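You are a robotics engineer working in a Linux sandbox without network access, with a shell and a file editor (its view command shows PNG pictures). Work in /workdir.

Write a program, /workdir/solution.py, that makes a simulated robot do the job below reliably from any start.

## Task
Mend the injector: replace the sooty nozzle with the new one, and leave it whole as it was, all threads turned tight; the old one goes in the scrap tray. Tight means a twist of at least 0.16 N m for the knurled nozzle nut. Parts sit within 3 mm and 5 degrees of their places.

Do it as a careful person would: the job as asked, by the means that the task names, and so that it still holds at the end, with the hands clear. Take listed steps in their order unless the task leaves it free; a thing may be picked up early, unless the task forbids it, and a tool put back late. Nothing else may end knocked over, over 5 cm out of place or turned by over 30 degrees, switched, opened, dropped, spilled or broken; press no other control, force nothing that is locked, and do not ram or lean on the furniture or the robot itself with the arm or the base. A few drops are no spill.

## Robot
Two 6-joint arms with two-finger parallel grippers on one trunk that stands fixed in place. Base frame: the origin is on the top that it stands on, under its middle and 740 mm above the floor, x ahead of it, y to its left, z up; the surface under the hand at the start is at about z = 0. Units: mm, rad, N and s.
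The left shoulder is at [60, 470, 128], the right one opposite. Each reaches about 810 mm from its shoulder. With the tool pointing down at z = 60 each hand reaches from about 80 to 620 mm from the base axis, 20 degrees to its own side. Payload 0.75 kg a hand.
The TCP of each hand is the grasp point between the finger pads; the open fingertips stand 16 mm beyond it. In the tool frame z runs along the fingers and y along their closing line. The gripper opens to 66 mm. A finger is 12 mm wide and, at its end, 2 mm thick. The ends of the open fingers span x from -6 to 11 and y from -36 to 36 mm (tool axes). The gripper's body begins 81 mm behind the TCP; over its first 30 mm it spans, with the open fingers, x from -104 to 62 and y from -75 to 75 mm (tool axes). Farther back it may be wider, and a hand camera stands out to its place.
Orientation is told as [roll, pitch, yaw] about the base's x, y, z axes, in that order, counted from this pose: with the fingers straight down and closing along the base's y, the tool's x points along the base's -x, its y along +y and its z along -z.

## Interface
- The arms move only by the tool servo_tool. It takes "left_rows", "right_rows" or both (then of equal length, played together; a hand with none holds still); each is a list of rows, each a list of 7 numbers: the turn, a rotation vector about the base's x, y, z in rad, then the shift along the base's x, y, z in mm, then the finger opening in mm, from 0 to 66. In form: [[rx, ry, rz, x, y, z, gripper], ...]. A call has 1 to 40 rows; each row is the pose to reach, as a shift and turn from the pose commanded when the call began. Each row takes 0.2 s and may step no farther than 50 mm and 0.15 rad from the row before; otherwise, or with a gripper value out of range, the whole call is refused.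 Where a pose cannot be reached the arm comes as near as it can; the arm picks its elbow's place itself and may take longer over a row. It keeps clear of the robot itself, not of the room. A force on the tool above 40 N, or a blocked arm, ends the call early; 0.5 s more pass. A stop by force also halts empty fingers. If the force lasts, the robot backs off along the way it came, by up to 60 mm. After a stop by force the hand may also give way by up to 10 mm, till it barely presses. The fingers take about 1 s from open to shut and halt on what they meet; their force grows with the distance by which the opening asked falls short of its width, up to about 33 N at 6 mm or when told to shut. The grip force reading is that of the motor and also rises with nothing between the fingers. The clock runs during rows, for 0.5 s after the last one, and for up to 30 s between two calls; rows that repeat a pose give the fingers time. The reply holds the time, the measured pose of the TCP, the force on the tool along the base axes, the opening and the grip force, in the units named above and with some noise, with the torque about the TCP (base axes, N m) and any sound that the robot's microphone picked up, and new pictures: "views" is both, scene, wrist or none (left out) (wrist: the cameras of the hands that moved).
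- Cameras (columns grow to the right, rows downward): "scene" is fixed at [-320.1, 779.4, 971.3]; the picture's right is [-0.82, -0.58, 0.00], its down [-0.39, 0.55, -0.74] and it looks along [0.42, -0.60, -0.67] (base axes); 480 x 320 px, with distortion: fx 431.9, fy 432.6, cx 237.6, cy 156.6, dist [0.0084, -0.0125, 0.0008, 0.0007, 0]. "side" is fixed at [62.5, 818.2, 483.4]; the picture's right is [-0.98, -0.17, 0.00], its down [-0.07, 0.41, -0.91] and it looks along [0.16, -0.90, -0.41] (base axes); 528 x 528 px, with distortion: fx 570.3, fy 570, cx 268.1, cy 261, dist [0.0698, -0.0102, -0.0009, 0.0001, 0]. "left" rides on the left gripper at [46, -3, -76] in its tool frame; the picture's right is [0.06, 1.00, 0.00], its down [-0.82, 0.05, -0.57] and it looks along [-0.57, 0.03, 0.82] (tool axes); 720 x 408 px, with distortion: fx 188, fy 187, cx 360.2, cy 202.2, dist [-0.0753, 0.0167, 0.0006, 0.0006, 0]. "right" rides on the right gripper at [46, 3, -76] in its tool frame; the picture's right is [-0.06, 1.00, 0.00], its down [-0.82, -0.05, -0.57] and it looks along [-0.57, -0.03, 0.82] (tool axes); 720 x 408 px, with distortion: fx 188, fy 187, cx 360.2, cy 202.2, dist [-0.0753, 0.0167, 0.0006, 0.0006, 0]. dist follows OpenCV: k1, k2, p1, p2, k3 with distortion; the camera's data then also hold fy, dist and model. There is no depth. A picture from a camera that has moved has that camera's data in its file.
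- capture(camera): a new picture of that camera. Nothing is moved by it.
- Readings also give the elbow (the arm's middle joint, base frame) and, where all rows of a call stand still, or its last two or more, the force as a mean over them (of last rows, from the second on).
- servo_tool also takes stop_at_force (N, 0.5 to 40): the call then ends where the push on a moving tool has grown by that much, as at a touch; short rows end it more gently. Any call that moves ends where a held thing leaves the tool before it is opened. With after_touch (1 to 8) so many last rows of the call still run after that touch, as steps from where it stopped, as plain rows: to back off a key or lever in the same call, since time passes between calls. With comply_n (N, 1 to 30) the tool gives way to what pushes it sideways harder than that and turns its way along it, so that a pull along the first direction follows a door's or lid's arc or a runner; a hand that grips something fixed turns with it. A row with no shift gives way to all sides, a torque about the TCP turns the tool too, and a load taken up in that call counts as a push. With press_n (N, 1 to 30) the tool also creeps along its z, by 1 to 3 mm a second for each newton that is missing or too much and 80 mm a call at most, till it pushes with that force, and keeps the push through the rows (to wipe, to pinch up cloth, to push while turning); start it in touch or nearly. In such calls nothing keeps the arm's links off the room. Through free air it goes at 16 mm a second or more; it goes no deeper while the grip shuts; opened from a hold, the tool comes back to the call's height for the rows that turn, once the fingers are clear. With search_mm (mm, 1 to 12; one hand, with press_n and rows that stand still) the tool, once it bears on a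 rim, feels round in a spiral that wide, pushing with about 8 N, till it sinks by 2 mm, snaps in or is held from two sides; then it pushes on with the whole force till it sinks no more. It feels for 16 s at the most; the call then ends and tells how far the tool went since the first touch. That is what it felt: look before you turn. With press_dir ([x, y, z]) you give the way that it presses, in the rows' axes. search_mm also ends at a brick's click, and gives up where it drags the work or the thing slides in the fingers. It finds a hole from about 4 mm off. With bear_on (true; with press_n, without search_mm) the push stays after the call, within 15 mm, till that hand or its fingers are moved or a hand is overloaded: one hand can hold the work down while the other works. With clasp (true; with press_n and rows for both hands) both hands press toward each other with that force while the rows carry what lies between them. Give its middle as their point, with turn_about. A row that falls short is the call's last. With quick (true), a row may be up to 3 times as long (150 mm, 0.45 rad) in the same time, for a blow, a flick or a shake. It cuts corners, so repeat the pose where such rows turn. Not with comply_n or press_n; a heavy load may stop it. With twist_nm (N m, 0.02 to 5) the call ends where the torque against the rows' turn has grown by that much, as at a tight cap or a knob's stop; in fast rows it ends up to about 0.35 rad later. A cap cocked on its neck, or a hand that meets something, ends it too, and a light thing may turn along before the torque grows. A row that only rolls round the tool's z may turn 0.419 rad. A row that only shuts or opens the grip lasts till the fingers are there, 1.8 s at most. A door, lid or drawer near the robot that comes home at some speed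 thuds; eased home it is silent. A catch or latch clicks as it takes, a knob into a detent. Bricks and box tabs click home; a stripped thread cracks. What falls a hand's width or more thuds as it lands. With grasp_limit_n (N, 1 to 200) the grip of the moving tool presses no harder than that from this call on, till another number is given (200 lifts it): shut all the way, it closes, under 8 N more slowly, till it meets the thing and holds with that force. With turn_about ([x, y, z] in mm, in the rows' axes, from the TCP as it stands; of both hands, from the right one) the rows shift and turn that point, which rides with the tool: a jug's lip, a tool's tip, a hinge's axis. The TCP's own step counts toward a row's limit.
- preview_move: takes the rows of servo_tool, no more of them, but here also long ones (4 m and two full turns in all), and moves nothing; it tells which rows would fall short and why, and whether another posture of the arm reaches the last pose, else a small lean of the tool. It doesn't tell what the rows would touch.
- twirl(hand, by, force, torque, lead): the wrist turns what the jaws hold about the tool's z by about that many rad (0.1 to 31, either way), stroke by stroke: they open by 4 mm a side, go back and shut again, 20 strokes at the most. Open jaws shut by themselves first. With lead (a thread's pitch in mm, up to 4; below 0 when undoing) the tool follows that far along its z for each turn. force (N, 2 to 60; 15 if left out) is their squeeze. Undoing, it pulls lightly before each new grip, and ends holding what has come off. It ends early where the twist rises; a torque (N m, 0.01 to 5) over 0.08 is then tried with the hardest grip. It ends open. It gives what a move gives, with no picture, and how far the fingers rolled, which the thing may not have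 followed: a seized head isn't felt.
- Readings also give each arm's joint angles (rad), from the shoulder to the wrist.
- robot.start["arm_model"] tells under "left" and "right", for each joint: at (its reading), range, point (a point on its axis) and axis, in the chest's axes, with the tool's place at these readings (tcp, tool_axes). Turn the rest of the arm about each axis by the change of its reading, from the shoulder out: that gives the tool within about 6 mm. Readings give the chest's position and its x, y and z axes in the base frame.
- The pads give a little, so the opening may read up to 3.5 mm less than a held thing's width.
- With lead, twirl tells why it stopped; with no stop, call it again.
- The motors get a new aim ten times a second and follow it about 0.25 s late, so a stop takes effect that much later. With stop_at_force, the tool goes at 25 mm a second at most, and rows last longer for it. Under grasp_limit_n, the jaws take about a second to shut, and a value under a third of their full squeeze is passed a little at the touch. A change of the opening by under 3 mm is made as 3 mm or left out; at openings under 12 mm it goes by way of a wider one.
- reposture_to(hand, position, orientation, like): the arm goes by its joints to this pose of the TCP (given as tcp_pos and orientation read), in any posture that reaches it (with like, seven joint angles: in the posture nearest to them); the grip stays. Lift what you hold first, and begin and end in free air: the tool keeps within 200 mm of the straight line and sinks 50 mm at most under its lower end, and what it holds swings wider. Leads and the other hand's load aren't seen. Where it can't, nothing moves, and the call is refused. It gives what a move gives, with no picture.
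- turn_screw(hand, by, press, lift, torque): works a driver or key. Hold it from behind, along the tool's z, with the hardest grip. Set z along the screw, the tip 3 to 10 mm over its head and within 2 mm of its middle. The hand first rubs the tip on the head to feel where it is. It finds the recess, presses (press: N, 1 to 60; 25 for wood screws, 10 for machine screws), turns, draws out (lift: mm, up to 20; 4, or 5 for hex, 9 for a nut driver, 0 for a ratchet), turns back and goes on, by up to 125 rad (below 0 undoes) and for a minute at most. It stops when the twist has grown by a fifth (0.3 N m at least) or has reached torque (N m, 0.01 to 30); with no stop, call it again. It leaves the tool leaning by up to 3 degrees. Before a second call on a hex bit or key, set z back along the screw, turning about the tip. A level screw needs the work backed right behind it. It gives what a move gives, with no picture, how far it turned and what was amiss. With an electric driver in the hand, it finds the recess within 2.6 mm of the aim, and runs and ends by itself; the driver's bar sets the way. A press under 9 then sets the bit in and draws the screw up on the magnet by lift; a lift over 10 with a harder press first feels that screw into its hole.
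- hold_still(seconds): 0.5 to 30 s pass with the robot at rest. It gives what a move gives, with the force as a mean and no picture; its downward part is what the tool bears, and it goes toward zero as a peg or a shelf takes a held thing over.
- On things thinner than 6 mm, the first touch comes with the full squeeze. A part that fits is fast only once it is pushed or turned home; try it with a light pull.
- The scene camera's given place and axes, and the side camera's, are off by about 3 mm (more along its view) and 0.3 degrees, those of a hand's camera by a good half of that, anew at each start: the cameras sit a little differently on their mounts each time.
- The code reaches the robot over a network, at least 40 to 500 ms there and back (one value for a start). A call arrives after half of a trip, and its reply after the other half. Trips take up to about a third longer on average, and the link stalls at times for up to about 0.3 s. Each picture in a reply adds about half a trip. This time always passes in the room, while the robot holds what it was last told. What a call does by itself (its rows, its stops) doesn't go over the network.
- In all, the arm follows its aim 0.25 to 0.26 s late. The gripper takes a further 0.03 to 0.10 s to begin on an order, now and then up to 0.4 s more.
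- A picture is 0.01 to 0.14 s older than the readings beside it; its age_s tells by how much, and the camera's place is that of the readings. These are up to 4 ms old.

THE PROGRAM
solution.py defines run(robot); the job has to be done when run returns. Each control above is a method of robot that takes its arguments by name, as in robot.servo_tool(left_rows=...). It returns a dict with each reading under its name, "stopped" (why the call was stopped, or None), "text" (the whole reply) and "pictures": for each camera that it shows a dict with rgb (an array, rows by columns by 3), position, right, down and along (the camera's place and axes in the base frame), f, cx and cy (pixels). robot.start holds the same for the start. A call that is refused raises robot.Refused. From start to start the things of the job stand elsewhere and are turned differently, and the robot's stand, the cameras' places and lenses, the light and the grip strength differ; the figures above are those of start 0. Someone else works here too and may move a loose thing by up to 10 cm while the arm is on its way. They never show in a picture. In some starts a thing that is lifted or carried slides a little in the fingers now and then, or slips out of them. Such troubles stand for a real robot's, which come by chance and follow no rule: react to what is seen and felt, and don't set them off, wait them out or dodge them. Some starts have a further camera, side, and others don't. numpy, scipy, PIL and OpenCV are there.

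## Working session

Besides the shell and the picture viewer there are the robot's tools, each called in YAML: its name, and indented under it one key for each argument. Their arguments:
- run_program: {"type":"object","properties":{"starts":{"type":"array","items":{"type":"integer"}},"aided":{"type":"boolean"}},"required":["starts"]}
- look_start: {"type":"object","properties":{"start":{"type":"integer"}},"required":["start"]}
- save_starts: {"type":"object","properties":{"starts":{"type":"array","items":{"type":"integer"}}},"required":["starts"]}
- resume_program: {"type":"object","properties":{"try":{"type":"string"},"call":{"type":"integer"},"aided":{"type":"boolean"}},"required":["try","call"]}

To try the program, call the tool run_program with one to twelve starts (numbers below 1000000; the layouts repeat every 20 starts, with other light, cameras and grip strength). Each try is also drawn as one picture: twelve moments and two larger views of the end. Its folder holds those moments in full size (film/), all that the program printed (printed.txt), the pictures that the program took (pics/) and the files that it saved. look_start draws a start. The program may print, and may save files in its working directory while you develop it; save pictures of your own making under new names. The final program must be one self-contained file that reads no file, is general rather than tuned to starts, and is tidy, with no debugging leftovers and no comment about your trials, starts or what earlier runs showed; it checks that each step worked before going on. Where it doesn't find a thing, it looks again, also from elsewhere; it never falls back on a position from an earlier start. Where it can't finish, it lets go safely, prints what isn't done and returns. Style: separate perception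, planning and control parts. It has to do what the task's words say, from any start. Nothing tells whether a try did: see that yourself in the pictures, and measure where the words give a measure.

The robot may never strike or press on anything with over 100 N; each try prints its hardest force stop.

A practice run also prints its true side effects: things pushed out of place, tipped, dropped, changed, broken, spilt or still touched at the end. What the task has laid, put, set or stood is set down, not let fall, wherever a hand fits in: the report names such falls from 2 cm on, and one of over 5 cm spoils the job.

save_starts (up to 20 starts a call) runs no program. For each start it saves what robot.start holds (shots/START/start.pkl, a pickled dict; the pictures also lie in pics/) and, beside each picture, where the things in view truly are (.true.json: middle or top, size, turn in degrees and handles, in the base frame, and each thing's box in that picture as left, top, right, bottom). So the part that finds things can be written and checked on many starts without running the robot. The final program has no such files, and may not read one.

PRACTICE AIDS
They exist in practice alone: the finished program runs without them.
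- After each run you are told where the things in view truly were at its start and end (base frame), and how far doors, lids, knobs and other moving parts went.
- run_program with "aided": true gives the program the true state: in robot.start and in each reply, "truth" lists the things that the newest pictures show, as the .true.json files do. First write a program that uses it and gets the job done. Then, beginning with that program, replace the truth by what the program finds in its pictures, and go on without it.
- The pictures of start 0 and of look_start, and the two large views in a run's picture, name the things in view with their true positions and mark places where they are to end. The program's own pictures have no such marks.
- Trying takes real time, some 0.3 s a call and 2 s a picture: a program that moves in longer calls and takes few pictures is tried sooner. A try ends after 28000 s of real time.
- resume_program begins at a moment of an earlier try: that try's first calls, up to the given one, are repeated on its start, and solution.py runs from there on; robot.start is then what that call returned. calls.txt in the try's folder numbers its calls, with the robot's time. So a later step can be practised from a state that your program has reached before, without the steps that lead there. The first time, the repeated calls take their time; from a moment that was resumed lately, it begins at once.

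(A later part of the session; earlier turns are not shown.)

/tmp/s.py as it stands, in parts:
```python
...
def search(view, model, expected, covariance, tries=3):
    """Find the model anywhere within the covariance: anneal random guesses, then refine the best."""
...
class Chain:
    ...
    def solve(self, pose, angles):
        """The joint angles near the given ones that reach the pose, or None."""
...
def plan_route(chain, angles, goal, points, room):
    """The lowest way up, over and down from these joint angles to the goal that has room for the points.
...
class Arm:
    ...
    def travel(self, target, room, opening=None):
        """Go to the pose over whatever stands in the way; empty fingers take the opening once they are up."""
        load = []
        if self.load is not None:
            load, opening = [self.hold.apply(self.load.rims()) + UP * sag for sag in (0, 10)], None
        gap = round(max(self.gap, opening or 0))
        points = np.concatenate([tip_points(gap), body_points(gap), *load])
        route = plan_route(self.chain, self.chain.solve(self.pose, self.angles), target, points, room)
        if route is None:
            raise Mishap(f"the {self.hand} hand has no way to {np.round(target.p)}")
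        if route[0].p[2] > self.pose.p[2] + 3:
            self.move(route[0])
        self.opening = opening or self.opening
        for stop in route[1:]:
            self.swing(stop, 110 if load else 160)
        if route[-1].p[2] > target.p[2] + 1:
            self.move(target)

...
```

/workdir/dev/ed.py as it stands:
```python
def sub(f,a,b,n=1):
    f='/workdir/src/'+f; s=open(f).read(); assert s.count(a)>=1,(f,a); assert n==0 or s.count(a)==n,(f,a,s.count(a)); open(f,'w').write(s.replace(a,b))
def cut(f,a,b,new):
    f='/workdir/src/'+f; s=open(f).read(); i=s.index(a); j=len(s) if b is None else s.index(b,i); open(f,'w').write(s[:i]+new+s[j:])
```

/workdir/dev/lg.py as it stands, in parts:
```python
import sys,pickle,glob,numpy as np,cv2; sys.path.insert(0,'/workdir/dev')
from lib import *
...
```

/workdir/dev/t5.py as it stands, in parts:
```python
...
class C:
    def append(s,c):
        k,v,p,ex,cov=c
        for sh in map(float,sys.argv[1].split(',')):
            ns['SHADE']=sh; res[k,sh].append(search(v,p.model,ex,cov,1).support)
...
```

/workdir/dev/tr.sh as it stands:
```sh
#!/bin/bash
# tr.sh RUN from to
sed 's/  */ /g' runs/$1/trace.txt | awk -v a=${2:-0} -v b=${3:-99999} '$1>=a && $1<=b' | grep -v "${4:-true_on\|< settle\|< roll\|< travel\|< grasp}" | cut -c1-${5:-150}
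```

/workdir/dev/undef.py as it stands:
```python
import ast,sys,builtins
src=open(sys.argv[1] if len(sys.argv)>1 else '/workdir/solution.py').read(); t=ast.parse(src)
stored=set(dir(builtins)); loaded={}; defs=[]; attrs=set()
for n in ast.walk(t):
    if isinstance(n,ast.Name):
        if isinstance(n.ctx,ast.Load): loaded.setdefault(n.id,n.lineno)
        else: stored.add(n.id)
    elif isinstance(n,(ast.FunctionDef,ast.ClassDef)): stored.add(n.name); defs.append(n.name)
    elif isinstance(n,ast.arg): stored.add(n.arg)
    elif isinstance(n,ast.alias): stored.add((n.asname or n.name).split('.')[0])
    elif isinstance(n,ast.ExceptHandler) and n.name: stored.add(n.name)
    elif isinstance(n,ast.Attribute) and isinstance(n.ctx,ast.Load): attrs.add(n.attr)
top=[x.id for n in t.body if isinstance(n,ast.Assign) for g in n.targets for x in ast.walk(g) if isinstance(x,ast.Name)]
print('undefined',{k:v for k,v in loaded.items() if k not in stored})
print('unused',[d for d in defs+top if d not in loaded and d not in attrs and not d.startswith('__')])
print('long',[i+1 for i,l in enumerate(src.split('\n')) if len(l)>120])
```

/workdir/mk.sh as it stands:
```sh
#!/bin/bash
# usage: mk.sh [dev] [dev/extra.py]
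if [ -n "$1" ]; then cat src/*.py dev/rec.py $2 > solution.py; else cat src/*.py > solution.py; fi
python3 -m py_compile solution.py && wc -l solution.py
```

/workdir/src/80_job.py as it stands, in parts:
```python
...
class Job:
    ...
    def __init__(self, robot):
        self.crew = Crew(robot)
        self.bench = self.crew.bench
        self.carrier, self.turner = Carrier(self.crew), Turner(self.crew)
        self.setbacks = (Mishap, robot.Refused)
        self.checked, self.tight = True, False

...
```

```bash
cd /workdir; n=$(grep -n "in the way" runs/032_start308/trace.txt | head -1 | cut -d: -f1); sed 's/  */ /g' runs/032_start308/trace.txt | sed -n "$((n-14)),$((n+30))p" | cut -c1-170
```

```text
 320 c207 #728 true_on vise sup 0.00 n 0 d [0. 0. 0.] [0. 0. 0.] 
 320 c207 #729 spot sooty nozzle sup 0.67 n 114 d [-0.3 -2.2 -0.9] [ 0. 0. -0.2] foot [ 66.6 134.7 12.6] err [-3.9 -4.3 -1.4] tilt 90.0/90
 320 c207 > check_injector
 320 c207 > hover spacer [180.3 52.8 83.9]
 332 c211 < travel 4 calls None p [181.9 48.5 129.5] q6 0.08 miss [-0.7 2. 3.4] [-0.4 -0. -0.1] F [-2.9, 13.2, -2.1] gap 66.0
 332 c212 #731 true_on vise sup 0.88 n 170 d [ 0.4 0.3 -0.3] [ 0.1 -0.1 0. ] 
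 332 c212 > carry new nozzle cost 4 left open 33 lean -0 goal [180.6 52.5 94. ] [0. 0. 1.]
 332 c212 > pick left new nozzle 
 337 c214 < travel 2 calls None p [115.9 -77.5 85.9] q6 0.61 miss [ 0.4 1.1 -0.6] [-0.2 -0.2 0. ] F [1.0, -1.2, 3.5] gap 33.0
 337 c215 #733 true_on vise sup 0.64 n 115 d [ 0.6 0.2 -0.3] [-0. -0. -0.] 
 337 c215 #734 spot new nozzle sup 0.59 n 141 d [ 0.3 -0.7 -0.4] [ 0. 0.1 -0. ] foot [115.3 -75.6 -1.1] err [ 4.8 -3.1 -1.1] tilt 0.1/0
 339 c217 #735 true_on vise sup 0.64 n 92 d [-0.1 -0.1 0.1] [-0. 0. 0.1] 
 339 c217 #736 spot new nozzle sup 0.62 n 145 d [ 0.4 0.3 -0.1] [0.1 0. 0. ] foot [115.8 -75.3 -1.2] err [ 5.2 -2.8 -1.2] tilt 0.1/0
 346 c223 < slide 6 calls 5.61 p [116.7 -79.4 48.4] q6 0.61 miss [ 0.3 2.6 -5.6] [ 0.3 0.2 -0.2] F [0.8, -7.0, 0.6] gap 33.0
 346 c223 !! pick Mishap('something is in the way of the fingers at the new nozzle')
 346 c223 > check_injector
 346 c223 > hover spacer [180.4 52.9 84.4]
 350 c225 < travel 2 calls None p [181.1 50.4 133.9] q6 0.07 miss [ 0.2 0.1 -0.4] [0.1 0.1 0.1] F [3.0, -15.6, 1.9] gap 66.0
 350 c226 #738 true_on vise sup 0.88 n 172 d [ 0.1 -0.1 -0.2] [ 0.1 -0. -0. ] 
 350 c226 > carry new nozzle cost 16 left open 21 lean -0 goal [180.6 52.5 94. ] [0. 0. 1.]
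 350 c226 > pick left new nozzle 
 353 c227 AIM LOST scale 4.7
 354 c228 < travel 2 calls None p [117.4 -75.4 76.2] q6 0.61 miss [-0.3 -1.4 8.5] [-0.8 0. -0.2] F [2.4, -25.1, 2.2] gap 21.3
 354 c229 #740 true_on vise sup 0.62 n 115 d [0.3 0.1 0.2] [ 0. -0. 0.1] 
 354 c229 #741 spot new nozzle sup 0.60 n 141 d [-0.2 0. -0.5] [-0. 0.1 0. ] foot [115.6 -75.3 -1.7] err [ 5. -2.8 -1.7] tilt 0.1/0
 356 c231 #742 true_on vise sup 0.61 n 91 d [-0.2 -0.1 -0.2] [-0.1 0.1 0. ] 
 356 c231 #743 spot new nozzle sup 0.62 n 145 d [0. 0.1 0.2] [0.1 0. 0. ] foot [115.6 -75.1 -1.6] err [ 5. -2.7 -1.6] tilt 0.1/0
 364 c238 < slide 7 calls 1.64 p [117.8 -76.1 44.1] q6 0.60 miss [-0.8 -0.5 -1.6] [ 0.5 -0. 0.2] F [0.6, -3.9, 3.3] gap 21.3
 374 c248 < settle 10 calls None p [117.7 -77.2 45.2] q6 0.60 miss [-0.7 0.5 -1.1] [0.1 0.1 0.3] F [0.3, -4.9, 2.6] gap 21.3
 374 c249 #744 true_on vise sup 0.54 n 77 d [-0.2 0. -0.1] [-0. 0.1 0.1] 
 374 c249 #745 spot new nozzle sup 0.65 n 147 d [-0.1 0. -0. ] [0. 0. 0.] foot [115.6 -75.1 -1.6] err [ 5. -2.7 -1.6] tilt 0.0/0
 376 c250 < grasp 1 calls None p [117.3 -76.3 44.8] q6 0.60 F [0.1, 1.0, 2.2] gap 8.1
 376 c250 > lift left
 378 c252 #746 true_on vise sup 0.62 n 117 d [ 0.3 0.2 -0.2] [-0.1 -0.1 0. ] 
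 378 c252 #747 true_hold new nozzle sup 0.69 n 102 d [ 0.5 -0.5 -0.5] [0. 0.1 0. ] foot [115.2 -70.4 36.2] err [ 5.7 -3.4 -2.8] tilt 1.1/1
 378 c252 > place left [180.6 52.5 94. ]
 378 c252 > bring left [180.6 52.5 94. ] 32.00
 383 c254 < travel 2 calls None p [181.6 51.4 171.1] q6 -0.01 miss [-0.5 -0.7 2.2] [-0.3 1. -0. ] F [4.4, -16.1, 1.9] gap 8.1
 384 c256 #748 true_on vise sup 0.83 n 149 d [ 0.2 0.2 -0.1] [ 0.1 -0.1 -0.1] 
 384 c256 #749 true_hold new nozzle sup 0.66 n 101 d [ 0.2 -0.6 0.2] [-0.1 -0.1 0. ] foot [181.6 52.8 127.9] err [-0.1 -0.5 -1.1] tilt 0.4/0
 389 c260 < settle 4 calls None p [181.6 50.3 173.5] q6 -0.02 miss [-0.4 0.2 -1. ] [ 0.2 -0.1 -0.2] F [-4.0, 13.6, -5.0] gap 8.1
 391 c262 #750 true_on vise sup 0.83 n 144 d [-0.1 -0.2 -0.1] [ 0. -0. -0.] 
 391 c262 #751 true_hold new nozzle sup 0.66 n 101 d [ 0.2 -0.5 0.7] [-0.2 -0.1 0. ] foot [180.8 53.9 111.5] err [ 0.2 -0.7 -0.5] tilt 0.2/0
 393 c264 < settle 2 calls None p [181.3 49.5 159.4] q6 -0.03 miss [-0.1 0.4 0.7] [-0.3 0. 0.3] F [4.6, -14.9, 1.3] gap 8.1
 395 c266 #752 true_on vise sup 0.86 n 140 d [-0.1 0. 0.1] [ 0.1 -0. 0. ] 
```

```bash
cd /workdir; ls runs/032_start308; sed -n '216,229p' runs/032_start308/calls.txt | cut -c1-400; grep -c "AIM LOST" runs/03[012]_*/trace.txt | grep -v ":0"
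```

```text
calls.txt
chart.npz
film
film.png
log.pkl
pics
printed.txt
solution.py
trace.txt
216 339.3 s servo_tool
217 339.4 s capture
218 340.7 s servo_tool
219 341.8 s servo_tool
220 342.8 s servo_tool
221 343.8 s servo_tool
222 344.8 s servo_tool
223 345.8 s servo_tool
224 347.9 s servo_tool
225 350.3 s servo_tool
226 350.4 s capture
227 353.4 s servo_tool
228 354.5 s servo_tool
229 354.6 s capture
runs/030_start228/trace.txt:3
runs/031_start244/trace.txt:1
runs/031_start246/trace.txt:1
runs/031_start250/trace.txt:1
runs/032_start304/trace.txt:1
runs/032_start306/trace.txt:3
runs/032_start307/trace.txt:1
runs/032_start308/trace.txt:1
runs/032_start309/trace.txt:1
```

```bash
cd /workdir; for f in runs/03[012]_*/trace.txt; do grep -h -B1 -A1 "AIM LOST" $f | sed 's/  */ /g' | cut -c1-150 | sed "s|^|$(basename $(dirname $f)) |"; done | grep -v "\-\-"
```

```text
030_start228  286 c206 #437 true_on vise sup 0.92 n 151 d [-0.6 -0.2 0.3] [-0. 0.1 0. ] 
030_start228  289 c207 AIM LOST scale 2.2
030_start228  289 c207 < travel 1 calls None p [127.2 -23.7 212.1] q6 1.40 miss [-0.3 -2.5 3. ] [-0.5 0.1 -0.1] F [7.0, -25.0, 7.3] gap 66.0
030_start228  289 c208 #439 true_on vise sup 0.89 n 112 d [-1.5 -0.5 -0.3] [-0.1 0.3 0.1] 
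030_start228  291 c209 AIM LOST scale 3.7
030_start228  291 c209 < travel 1 calls None p [250. -29.7 218.9] q6 1.27 miss [ 0.4 3.5 -3.9] [ 0.7 -0.6 -0.2] F [-6.3, 21.7, -8.9] gap 66.0
030_start228  318 c217 #775 true_on vise sup 0.91 n 182 d [ 4.5 -0.2 -1.6] [-0.6 -1.1 -4.2] 
030_start228  320 c218 AIM LOST scale 3.5
030_start228  320 c218 < travel 1 calls None p [104. 31.7 216. ] q6 -1.53 miss [-0.8 -1.2 -1. ] [0.6 0.2 0.1] F [-4.1, -23.2, -10.3] gap 66.0
031_start244  231 c145 #339 true_on vise sup 0.86 n 186 d [-17. -13.3 0.2] [-2. 2.3 -1. ] 
031_start244  233 c146 AIM LOST scale 3.0
031_start244  233 c146 < travel 1 calls None p [147.8 -18. 218.9] q6 1.35 miss [-0.8 1.3 -3.8] [-0. -0.1 -0.1] F [-1.6, 2.8, -5.9] gap 66.0
031_start246  651 c419 > pick right sleeve 
031_start246  657 c421 AIM LOST scale 2.5
031_start246  660 c422 < travel 3 calls None p [349. -29.3 52. ] q6 0.06 miss [ 0.6 -0.5 0.5] [-0.1 -0.2 0.1] F [2.0, 2.4, 5.7] gap 44.9
031_start250  521 c378 > bring right [278.9 -50.8 121. ] 37.00
031_start250  527 c380 AIM LOST scale 2.4
031_start250  529 c381 < travel 3 calls None p [279. -48.2 177.3] q6 -0.09 miss [ 0.9 -1. -1.8] [-0.1 0.5 0.2] F [8.5, 17.6, 5.4] gap 19.5
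032_start304  262 c162 #312 true_on vise sup 0.89 n 183 d [-16.5 -13.7 0.1] [-2.1 2.3 -0.7] 
032_start304  265 c163 AIM LOST scale 3.1
032_start304  265 c163 < travel 1 calls None p [146.8 -19. 221. ] q6 1.35 miss [-0.4 2.8 -5.9] [ 0.6 0.1 -0.4] F [-3.3, 7.2, -7.7] gap 66.0
032_start306  8 c3 > overview right 
032_start306  11 c4 AIM LOST scale 2.0
032_start306  11 c4 < travel 1 calls None p [218.2 -1.9 203.9] q6 -1.24 miss [-1. 2.2 1.4] [-0.1 0.1 -0. ] F [-7.3, -17.0, -7.4] gap 66.0
032_start306  591 c353 #1108 true_on vise sup 0.89 n 175 d [0.1 0.5 0. ] [ 0.1 0. -0. ] 
032_start306  593 c354 AIM LOST scale 3.2
032_start306  593 c354 < travel 1 calls None p [281.7 27. 228.6] q6 -1.29 miss [-0. 1.8 10.8] [ 1.1 -0.3 0. ] F [3.0, 14.5, 6.3] gap 66.0
032_start306  882 c561 > pick right sleeve 
032_start306  887 c563 AIM LOST scale 3.5
032_start306  889 c564 < travel 3 calls None p [348. -2.6 49.7] q6 1.42 miss [2.3 4.4 3.1] [ 0.4 -0.3 -0.2] F [2.1, 4.3, 4.1] gap 45.2
032_start307  404 c214 #1058 identify new nozzle sup 0.68 n 51 d [-0. -0. 0.1] [-0. -0. -0.1] foot [ 140.7 -402.4 9.7] tilt 90.0
032_start307  411 c216 AIM LOST scale 4.0
032_start307  411 c216 < travel 2 calls None p [ 252.6 -400.5 324.1] q6 -0.35 miss [-2.6 0.5 -4.1] [ 1.1 -2.3 -0.4] F [1.2, 1.1, -3.6] gap 65.9
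032_start308  350 c226 > pick left new nozzle 
032_start308  353 c227 AIM LOST scale 4.7
032_start308  354 c228 < travel 2 calls None p [117.4 -75.4 76.2] q6 0.61 miss [-0.3 -1.4 8.5] [-0.8 0. -0.2] F [2.4, -25.1, 2.2] gap 21.3
032_start309  199 c98 > pick right nut 
032_start309  209 c100 AIM LOST scale 2.5
032_start309  209 c100 < travel 2 calls None p [270.2 0.7 190.6] q6 0.08 miss [-0.9 -1.4 -0.6] [ 0. -0.6 -0.2] F [-2.9, -6.0, -0.1] gap 53.0grep: warning: stray \ before -
```

```bash
cd /workdir; dev/tr.sh 032_start307 330 620 "true_on\|< settle\|< roll\|slide" 170 | head -70
```

```text
 331 c185 < travel 1 calls None p [239.6 -82.2 206.1] q6 -1.14 miss [ 0.3 -0.7 -0.8] [-0.1 0.3 -0.1] F [1.2, 1.3, -6.4] gap 65.9
 334 c187 < travel 1 calls None p [179.6 -83.7 214.8] q6 -1.16 miss [-1.4 0.7 0.3] [0.4 0. 0.4] F [-1.6, -3.8, -0.8] gap 65.9
 337 c189 < travel 1 calls None p [299.9 -81.4 215.3] q6 -1.16 miss [ 1.8 -1.5 -0.3] [-0.4 -0.3 -0.3] F [5.8, 12.2, 3.2] gap 65.9
 339 c191 < travel 1 calls None p [351.3 -83.1 236.2] q6 -1.20 miss [0.3 0.2 3.2] [ 0.5 -0.5 -0. ] F [-2.8, -1.9, 1.9] gap 65.9
 339 c194 > hover new nozzle [217.3 133.9 0. ]
 360 c195 < travel 1 calls None p [ 247.8 -403.2 325.5] q6 -0.36 miss [ 2.2 3.2 -5.5] [-0.2 1.3 0.6] F [6.8, 3.4, 5.6] gap 65.9
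 360 c195 > overview left 
 364 c196 < travel 1 calls None p [231.3 -17.4 188.9] q6 1.23 miss [ 2.8 1.9 16.4] [-1.4 0.4 -0. ] F [-6.5, 22.5, -8.6] gap 65.9
 367 c198 < travel 1 calls None p [172.9 -16.5 215.9] q6 1.26 miss [-0.5 1. -0.8] [-0.4 -0.1 0.1] F [1.2, -4.7, 4.5] gap 65.9
 370 c200 < travel 1 calls None p [295.9 -14.9 212. ] q6 1.10 miss [ 0. -0.6 3. ] [-0.7 -0.6 -0.3] F [8.4, -24.2, 9.6] gap 65.9
 372 c202 < travel 1 calls None p [345.7 -14.9 237.1] q6 1.08 miss [ 0.2 -0.7 2.3] [-0.1 -0.3 -0.1] F [8.0, -24.8, 7.8] gap 65.9
 378 c205 < travel 2 calls None p [217.7 132.1 85.6] q6 0.01 miss [0.6 0.1 0.4] [-0.1 -0.1 -0. ] F [1.6, -2.9, 5.5] gap 65.9
 378 c206 #1034 identify new nozzle sup 0.45 n 61 d [ 0.8 -0.2 0.1] [-0. 0. 1.] foot [219.9 86.3 9.9] tilt 90.0
 378 c206 > hover new nozzle [524.9 236.7 0. ]
 392 c209 < travel 3 calls None p [524.2 236.7 86.7] q6 2.33 miss [-0.1 1.9 -0.7] [ 0.2 -0.2 0.1] F [4.4, -1.5, 4.8] gap 65.9
 392 c210 #1046 identify new nozzle sup 0.00 n 141 d [0. 0. 0.] [ 0. -0. -0.] foot [527.3 232.9 0. ] tilt 0.0
 392 c210 > hover new nozzle [ 128.4 -380.8 0. ]
 399 c211 < travel 1 calls None p [247.2 402.7 325.7] q6 0.30 miss [ 2.8 -2.7 -5.7] [ 0.4 1.6 -0.5] F [7.3, -4.1, 6.2] gap 65.9
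 404 c213 TEXT right hand out of reach, approached as far as the arm can: row 6 (row 6: the arm would meet the robot's body; short by 5.0 mm and 0.0 rad)
 404 c213 < travel 2 calls None p [ 133.4 -374.4 96.1] q6 -0.01 miss [ 0.7 0.5 -15.2] [ 0.2 -0.3 -0.3] F [-0.4, 0.2, 5.4] gap 65.9
 404 c214 #1058 identify new nozzle sup 0.68 n 51 d [-0. -0. 0.1] [-0. -0. -0.1] foot [ 140.7 -402.4 9.7] tilt 90.0
 411 c216 AIM LOST scale 4.0
 411 c216 < travel 2 calls None p [ 252.6 -400.5 324.1] q6 -0.35 miss [-2.6 0.5 -4.1] [ 1.1 -2.3 -0.4] F [1.2, 1.1, -3.6] gap 65.9
 411 c216 > overview left 
 416 c217 < travel 1 calls None p [214.6 0.2 194.1] q6 1.18 miss [ 5.2 -0.2 11.1] [-1.3 -0.7 0.2] F [-6.9, 19.4, -6.3] gap 65.9
 418 c219 < travel 1 calls None p [159.6 -1.8 214.1] q6 1.24 miss [-1.5 1.8 1. ] [ 0.2 -0. 0.4] F [-2.3, 4.5, -7.7] gap 65.9
 421 c221 < travel 1 calls None p [281.9 0.8 212.2] q6 1.14 miss [-0.4 -0.8 2.8] [-0.1 -0.3 -0.3] F [7.6, -24.0, 8.4] gap 65.9
 424 c223 < travel 1 calls None p [330.4 -0.5 244.4] q6 1.14 miss [ 1.2 0.4 -5.1] [ 0.5 -0. -0.2] F [2.4, -9.6, 1.5] gap 65.9
 424 c226 > hover new nozzle [272.3 46.1 0. ]
 446 c227 < travel 1 calls None p [248.5 401.7 326.1] q6 0.29 miss [ 1.5 -1.7 -6.1] [ 0.4 1.3 -0.1] F [7.6, -3.9, 7.1] gap 65.9
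 451 c228 < travel 1 calls None p [265.9 41.2 67.7] q6 0.04 miss [ 7. 6.8 18.3] [ 0.8 -1.7 0.4] F [-7.2, -17.0, -0.6] gap 65.9
 451 c229 #1409 identify new nozzle sup 0.44 n 78 d [ 0.7 -1.2 -0.1] [ 0.7 -2.4 0.3] foot [229.9 52.2 32.3] tilt 112.0
 451 c229 > hover new nozzle [ 463.5 -224.3 0. ]
 464 c232 < travel 3 calls None p [ 458.9 -224.5 87.5] q6 2.14 miss [-0.7 1.2 -2.8] [-0.3 0.3 -0.1] F [0.6, 1.2, 4.5] gap 65.9
 464 c233 #1421 identify new nozzle sup 0.40 n 129 d [-0. -0.1 0.1] [-0. -0. 0.1] foot [ 472.5 -191.5 9.7] tilt 90.0
 464 c233 > hover new nozzle [ 487.3 -280.8 0. ]
 483 c237 < travel 4 calls None p [ 483.3 -285.4 85.8] q6 -2.47 miss [ 0.6 0.6 -1.1] [0. 0.3 0.1] F [1.7, -0.6, 4.3] gap 65.9
 483 c238 #1433 identify new nozzle sup 0.50 n 126 d [0.1 4.3 0.2] [ 0. -0. 0.1] foot [ 471.9 -271.4 9.6] tilt 90.0
 491 c240 < travel 2 calls None p [ 247.7 -401.8 326.9] q6 -0.36 miss [ 2.3 1.8 -6.9] [-0.3 0.7 0.5] F [3.8, -0.1, -4.6] gap 65.9
 491 c240 > overview left 
 495 c241 < travel 1 calls None p [210.5 170. 199. ] q6 1.03 miss [-0.6 0. 6.2] [-1.4 -0.8 0.2] F [0.6, 0.4, 5.0] gap 65.9
 497 c243 < travel 1 calls None p [148.5 171.1 216. ] q6 1.03 miss [-0.4 -1.2 -0.9] [ 0.4 0.8 -0.1] F [5.2, -9.8, 2.6] gap 65.9
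 500 c245 < travel 1 calls None p [271. 170. 212.7] q6 1.08 miss [ 0.5 -0.1 2.3] [-0.2 -0.5 -0.3] F [-5.7, 9.2, -4.9] gap 65.9
 502 c247 < travel 1 calls None p [321.5 170.2 240.9] q6 1.15 miss [ 0. -0.2 -1.6] [ 0.1 -0.1 -0.1] F [-1.2, 1.2, -6.3] gap 65.9
 502 c250 > hover new nozzle [217.3 134.2 0. ]
 523 c252 < travel 2 calls None p [218. 132.6 84.9] q6 0.01 miss [ 0.3 -0.2 1.1] [-0.2 -0.2 0. ] F [0.3, -2.7, 5.2] gap 65.9
 523 c253 #1766 identify new nozzle sup 0.47 n 71 d [ 0. -1.3 -0. ] [ 0. -0. 0.4] foot [220.5 94.6 9.8] tilt 90.0
 523 c253 > hover new nozzle [ 468.4 -244.8 0. ]
 531 c255 < travel 2 calls None p [248.1 401.4 322.5] q6 0.30 miss [ 1.9 -1.4 -2.5] [-0.3 0.8 0.1] F [-0.6, -1.0, -7.9] gap 65.9
 540 c257 < travel 2 calls None p [ 463.1 -246.6 84.9] q6 2.65 miss [ 0.1 0.9 -0.2] [ 0.3 -0.2 -0.2] F [1.5, 1.0, 5.5] gap 65.9
 540 c258 #1778 identify new nozzle sup 0.45 n 127 d [0.2 0.2 0.4] [ 0. -0. 0.2] foot [ 471.8 -255.8 10.3] tilt 90.0
 540 c258 > hover new nozzle [ 223.5 -236.8 0. ]
 551 c261 < travel 3 calls None p [ 224.4 -235.8 85.3] q6 -0.09 miss [0.4 0.6 0.7] [ 0.1 -0.3 -0.1] F [0.5, 0.4, 4.9] gap 65.9
 551 c262 #1790 identify new nozzle sup 0.28 n 94 d [ 0. 0. -0.] [ 0. -0. 0.] foot [ 217.5 -225.8 0.1] tilt 0.0
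 551 c262 > overview right 
 555 c263 < travel 1 calls None p [ 210.1 -169.4 203.6] q6 -1.11 miss [-0.2 -0.6 1.7] [ 0.5 -0.3 0. ] F [-4.0, -8.0, -5.6] gap 65.9
 558 c265 < travel 1 calls None p [ 148.7 -170.3 215.5] q6 -1.11 miss [-0.5 0.3 -0.4] [-0.4 0.4 0.2] F [4.5, 9.6, 1.5] gap 65.9
 560 c267 < travel 1 calls None p [ 270.8 -168.8 214.3] q6 -1.16 miss [ 0.9 -1.1 0.7] [ 0.1 -0.5 0.1] F [-4.0, -6.3, -0.4] gap 65.9
 563 c269 < travel 1 calls None p [ 320.7 -169.8 239.1] q6 -1.23 miss [ 0.9 -0.1 0.3] [-0.1 -0.2 -0.2] F [4.7, 11.0, 4.5] gap 65.9
 563 c272 > hover new nozzle [247.5 43.5 0. ]
 582 c273 < travel 1 calls None p [247.7 43.8 81.4] q6 -0.01 miss [0.5 1.6 4.6] [ 0.8 -0.1 0.5] F [-6.0, -20.3, -2.9] gap 65.9
 582 c274 #2123 identify new nozzle sup 0.53 n 73 d [-0.1 0. 0. ] [-0. -0. -0.] foot [216.8 63.2 9.7] tilt 90.0
 582 c274 > hover new nozzle [ 462.6 -244.3 0. ]
 594 c277 < travel 3 calls None p [ 457.9 -243.5 86.6] q6 2.17 miss [-0.5 0.1 -1.9] [ 0. 0.3 -0.1] F [1.6, 0.7, 4.9] gap 65.9
 594 c278 #2135 identify new nozzle sup 0.40 n 127 d [0. 0. 0.1] [-0. 0. 0.1] foot [ 464.7 -256. 9.7] tilt 90.0
 594 c278 !! find Trouble('the new nozzle was not found')
 594 c278 > withdraw
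 604 c280 < travel 2 calls None p [ 247.7 -401.1 324.1] q6 -0.36 miss [ 2.3 1.1 -4.1] [-0.4 1.3 -0.2] F [2.1, 1.8, -5.9] gap 65.9
```

View /workdir/runs/032_start307/film.png

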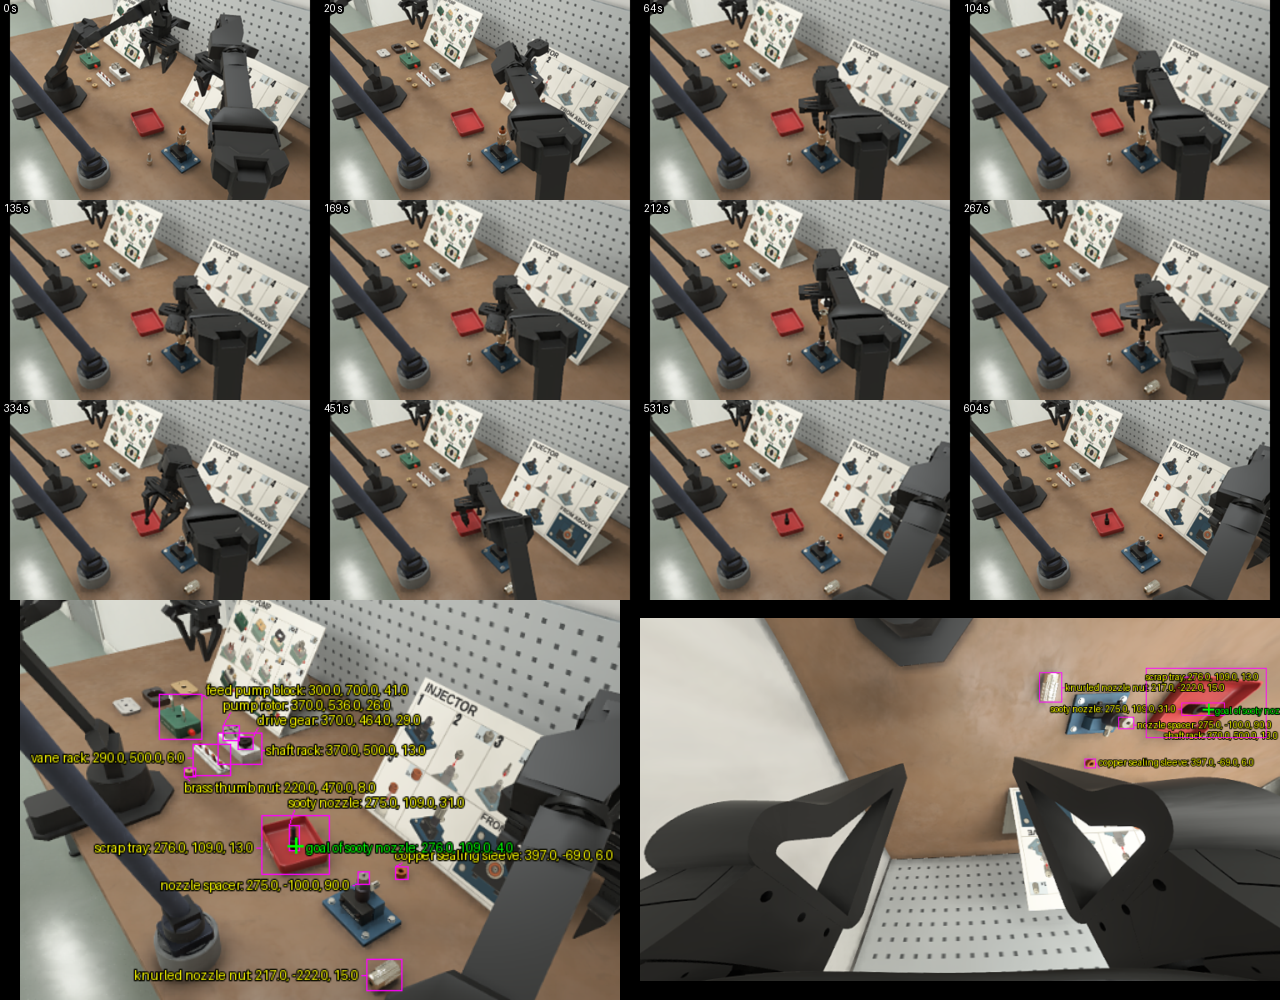

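```bash
cd /workdir; python3 - <<'E'
import glob,re,numpy as np
for f in sorted(glob.glob('runs/03[012]_*/trace.txt')):
    L=open(f).read().split('\n')
    idx=[i for i,l in enumerate(L) if '> tighten' in l]
    if not idx: continue
    seq=[];cur=[]
    for l in L[idx[-1]:]:
        if '< grasp' in l: 
            if cur: seq.append(cur)
            cur=[]
        m=re.search(r'mean_twist \d+ calls (-?[\d.]+) q6 (-?[\d.]+)',l)
        if m: cur.append(float(m.group(1)))
        if '> carry' in l: break
    if cur: seq.append(cur)
    free=[s[0] for s in seq if len(s)==1]; 
    print(f[5:17],'free',free,'| wring',[(len(s),s[-1]) for s in seq if len(s)>1], 'net %.2f'%(seq[-1][-1]-np.median(free)))
E
```

```text
030_start210 free [0.06, 0.06, 0.06, 0.03, 0.05] | wring [(4, 0.3)] net 0.24
030_start211 free [0.08, 0.01, 0.04, 0.07, 0.08] | wring [(4, 0.31)] net 0.24
030_start212 free [0.09, 0.07, 0.08, 0.09, 0.07] | wring [(6, 0.31)] net 0.23
030_start213 free [0.09, 0.06, 0.05, 0.08, 0.08] | wring [(4, 0.3)] net 0.22
030_start214 free [0.1, 0.04, 0.04, 0.03, 0.03] | wring [(5, 0.29)] net 0.25
030_start215 free [0.07, 0.08, 0.05, 0.05, 0.06] | wring [(6, 0.29)] net 0.23
030_start216 free [0.04, 0.08, 0.05, 0.07, 0.07] | wring [(3, 0.29)] net 0.22
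030_start217 free [0.03, 0.07, 0.07, 0.08, 0.07] | wring [(6, 0.3)] net 0.23
030_start218 free [0.02, 0.01, 0.05, 0.02, 0.04] | wring [(7, 0.29)] net 0.27
030_start219 free [0.05, 0.07, 0.05, 0.04, 0.05] | wring [(5, 0.29)] net 0.24
030_start223 free [0.03, 0.06, 0.06, 0.05, 0.02] | wring [(6, 0.31)] net 0.26
030_start228 free [0.05, 0.07, 0.03, 0.07, 0.05] | wring [(8, 0.29)] net 0.24
031_start230 free [0.06, 0.04, 0.06, 0.07, 0.05] | wring [(4, 0.28)] net 0.22
031_start235 free [0.07, 0.07, 0.05, 0.05, 0.04] | wring [(5, 0.28)] net 0.23
031_start236 free [0.02, 0.04, 0.05, 0.02, 0.02] | wring [(6, 0.32)] net 0.30
031_start240 free [0.03, 0.06, 0.01, 0.08, 0.09] | wring [(5, 0.32)] net 0.26
031_start241 free [0.07, 0.08, 0.08, 0.07, 0.04] | wring [(2, 0.3)] net 0.23
031_start242 free [0.07, 0.08, 0.02, 0.04, 0.06] | wring [(5, 0.31)] net 0.25
031_start244 free [0.07, 0.09, 0.07, 0.06, 0.09] | wring [(7, 0.33)] net 0.26
031_start245 free [0.04, 0.04, 0.04, 0.01, 0.07] | wring [(2, 0.3)] net 0.26
031_start246 free [0.06, 0.06, 0.06, 0.04, 0.04] | wring [(6, 0.35)] net 0.29
031_start247 free [0.03, 0.06, 0.08, 0.08, 0.06] | wring [(6, 0.3)] net 0.24
031_start250 free [0.05, 0.07, 0.06, 0.06, 0.1] | wring [(4, 0.3)] net 0.24
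031_start255 free [0.06, 0.05, 0.06, 0.04, 0.04] | wring [(3, 0.28)] net 0.23
032_start300 free [0.07, 0.03, 0.05, 0.06, 0.07] | wring [(4, 0.29)] net 0.23
032_start301 free [0.07, 0.08, 0.04, 0.06, 0.07] | wring [(4, 0.32)] net 0.25
032_start302 free [0.09, 0.09, 0.08, 0.03, 0.09] | wring [(5, 0.33)] net 0.24
032_start303 free [0.07, 0.06, 0.03, 0.06, 0.08] | wring [(8, 0.38)] net 0.32
032_start304 free [0.05, 0.08, 0.02, 0.04, 0.04] | wring [(4, 0.29)] net 0.25
032_start305 free [0.06, 0.03, 0.01, 0.04, 0.06] | wring [(3, 0.31)] net 0.27
032_start306 free [0.06, 0.07, 0.04, 0.06, 0.09] | wring [(6, 0.3)] net 0.24
032_start308 free [0.05, 0.04, 0.04, 0.04, 0.05] | wring [(6, 0.31)] net 0.27
032_start309 free [0.06, 0.05, 0.06, 0.07, 0.03] | wring [(5, 0.3)] net 0.24
```

```bash
cd /workdir; python3 - <<'E'
import sys; sys.path.insert(0,'/workdir/dev')
from ed import *
sub('70_arm.py','''        route = plan_route(self.chain, self.chain.solve(self.pose, self.angles), target, points, room)
''','''        angles = self.chain.solve(self.pose, self.angles)
        route = plan_route(self.chain, self.angles if angles is None else angles, target, points, room)
''')
sub('80_job.py','(Mishap, robot.Refused)','(Mishap, robot.Refused, np.linalg.LinAlgError)')
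E
cat src/*.py > /tmp/s.py; python3 dev/undef.py /tmp/s.py; python3 -m pyflakes /tmp/s.py 2>&1 | head; python3 -m pycodestyle --max-line-length=120 /tmp/s.py 2>&1 | head; grep -n "#" /tmp/s.py | grep -v "# ---" | cut -c1-150
```

```text
undefined {}
unused ['run']
long []
python3.13: No module named pyflakes
python3.13: No module named pycodestyle
19:# Geometry
24:LEVER = np.array([200.0, 200.0, 200.0, 1.0, 1.0, 1.0])  # weighs a turn against a shift
110:# Perception: shapes and their outlines
113:# A cue mixes red, green and blue so that a shape is higher than what is behind it.
325:# Perception: pictures and the fitting of models
470:        # The last unknown is a swelling of the whole outline, as blur and glare make it.
492:    # Guesses are drawn along the directions in which the outline moves most and least.
509:# Perception: models of the things
516:# The vise's frame lies on the table under the injector, with x toward the fixed jaw.
540:NUT_HOME = 73.0  # the height of the tight nut's foot
541:PAD_Z = 10.0  # where along the tool's z the pads take hold
614:        self.headroom = self.height - height + 22  # how far open fingers must rise from it to be clear
615:        self.pose = None  # None while it is not known
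668:# A finger's contour in the tool frame, with y counted outward from its pad.
697:# Perception: finding things on the table
915:# Planning: kinematics
919:REACH = 600.0  # of the wrist from the shoulder, short of a straight elbow
920:RESERVE = 12.0  # of reach, kept by a plan for what turns out a little otherwise
941:        self.ranges[3], self.ranges[4, 0] = (-1.58, 1.58), 0.17  # the wrist is not to flip over
990:# Planning: room, stances and routes
994:COLLIDING = 90  # the crowding of points that break all margins
995:CRAMPED = 500  # the cost of a grip at which the fingertips may touch something else
997:MOST_SKEW = np.radians(25)  # of the closing line from level
1000:HUB = np.array([210.0, 200.0, 230.0])  # a place of the left hand with room all round it
1036:        self.whole = False  # whether the injector is still as it was found
1092:        # What covers the table and is not known is taken to rise steeply, as a leaning card does.
1299:# Control: one arm
1425:        self.hold = self.first_hold = None  # the load's pose in the tool frame, now and when it was gripped
1688:# Control: looking round
1892:# Control: carrying parts
2025:# Control: turning the nut
2031:# Twists in N m, beyond the wrist's own friction. The lower mark has to be reached in two grips.
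2120:# Control: the job
```

```bash
cd /workdir; ./mk.sh; cp -r src dev/bak/src_033; cp solution.py dev/final_033.py; grep -n "open(\|import \|truth" solution.py
```

```text
2213 solution.py
8:import copy
9:import itertools
10:from collections import namedtuple
11:from functools import lru_cache, partial
13:import cv2
14:import numpy as np
15:from scipy.spatial.transform import Rotation
```

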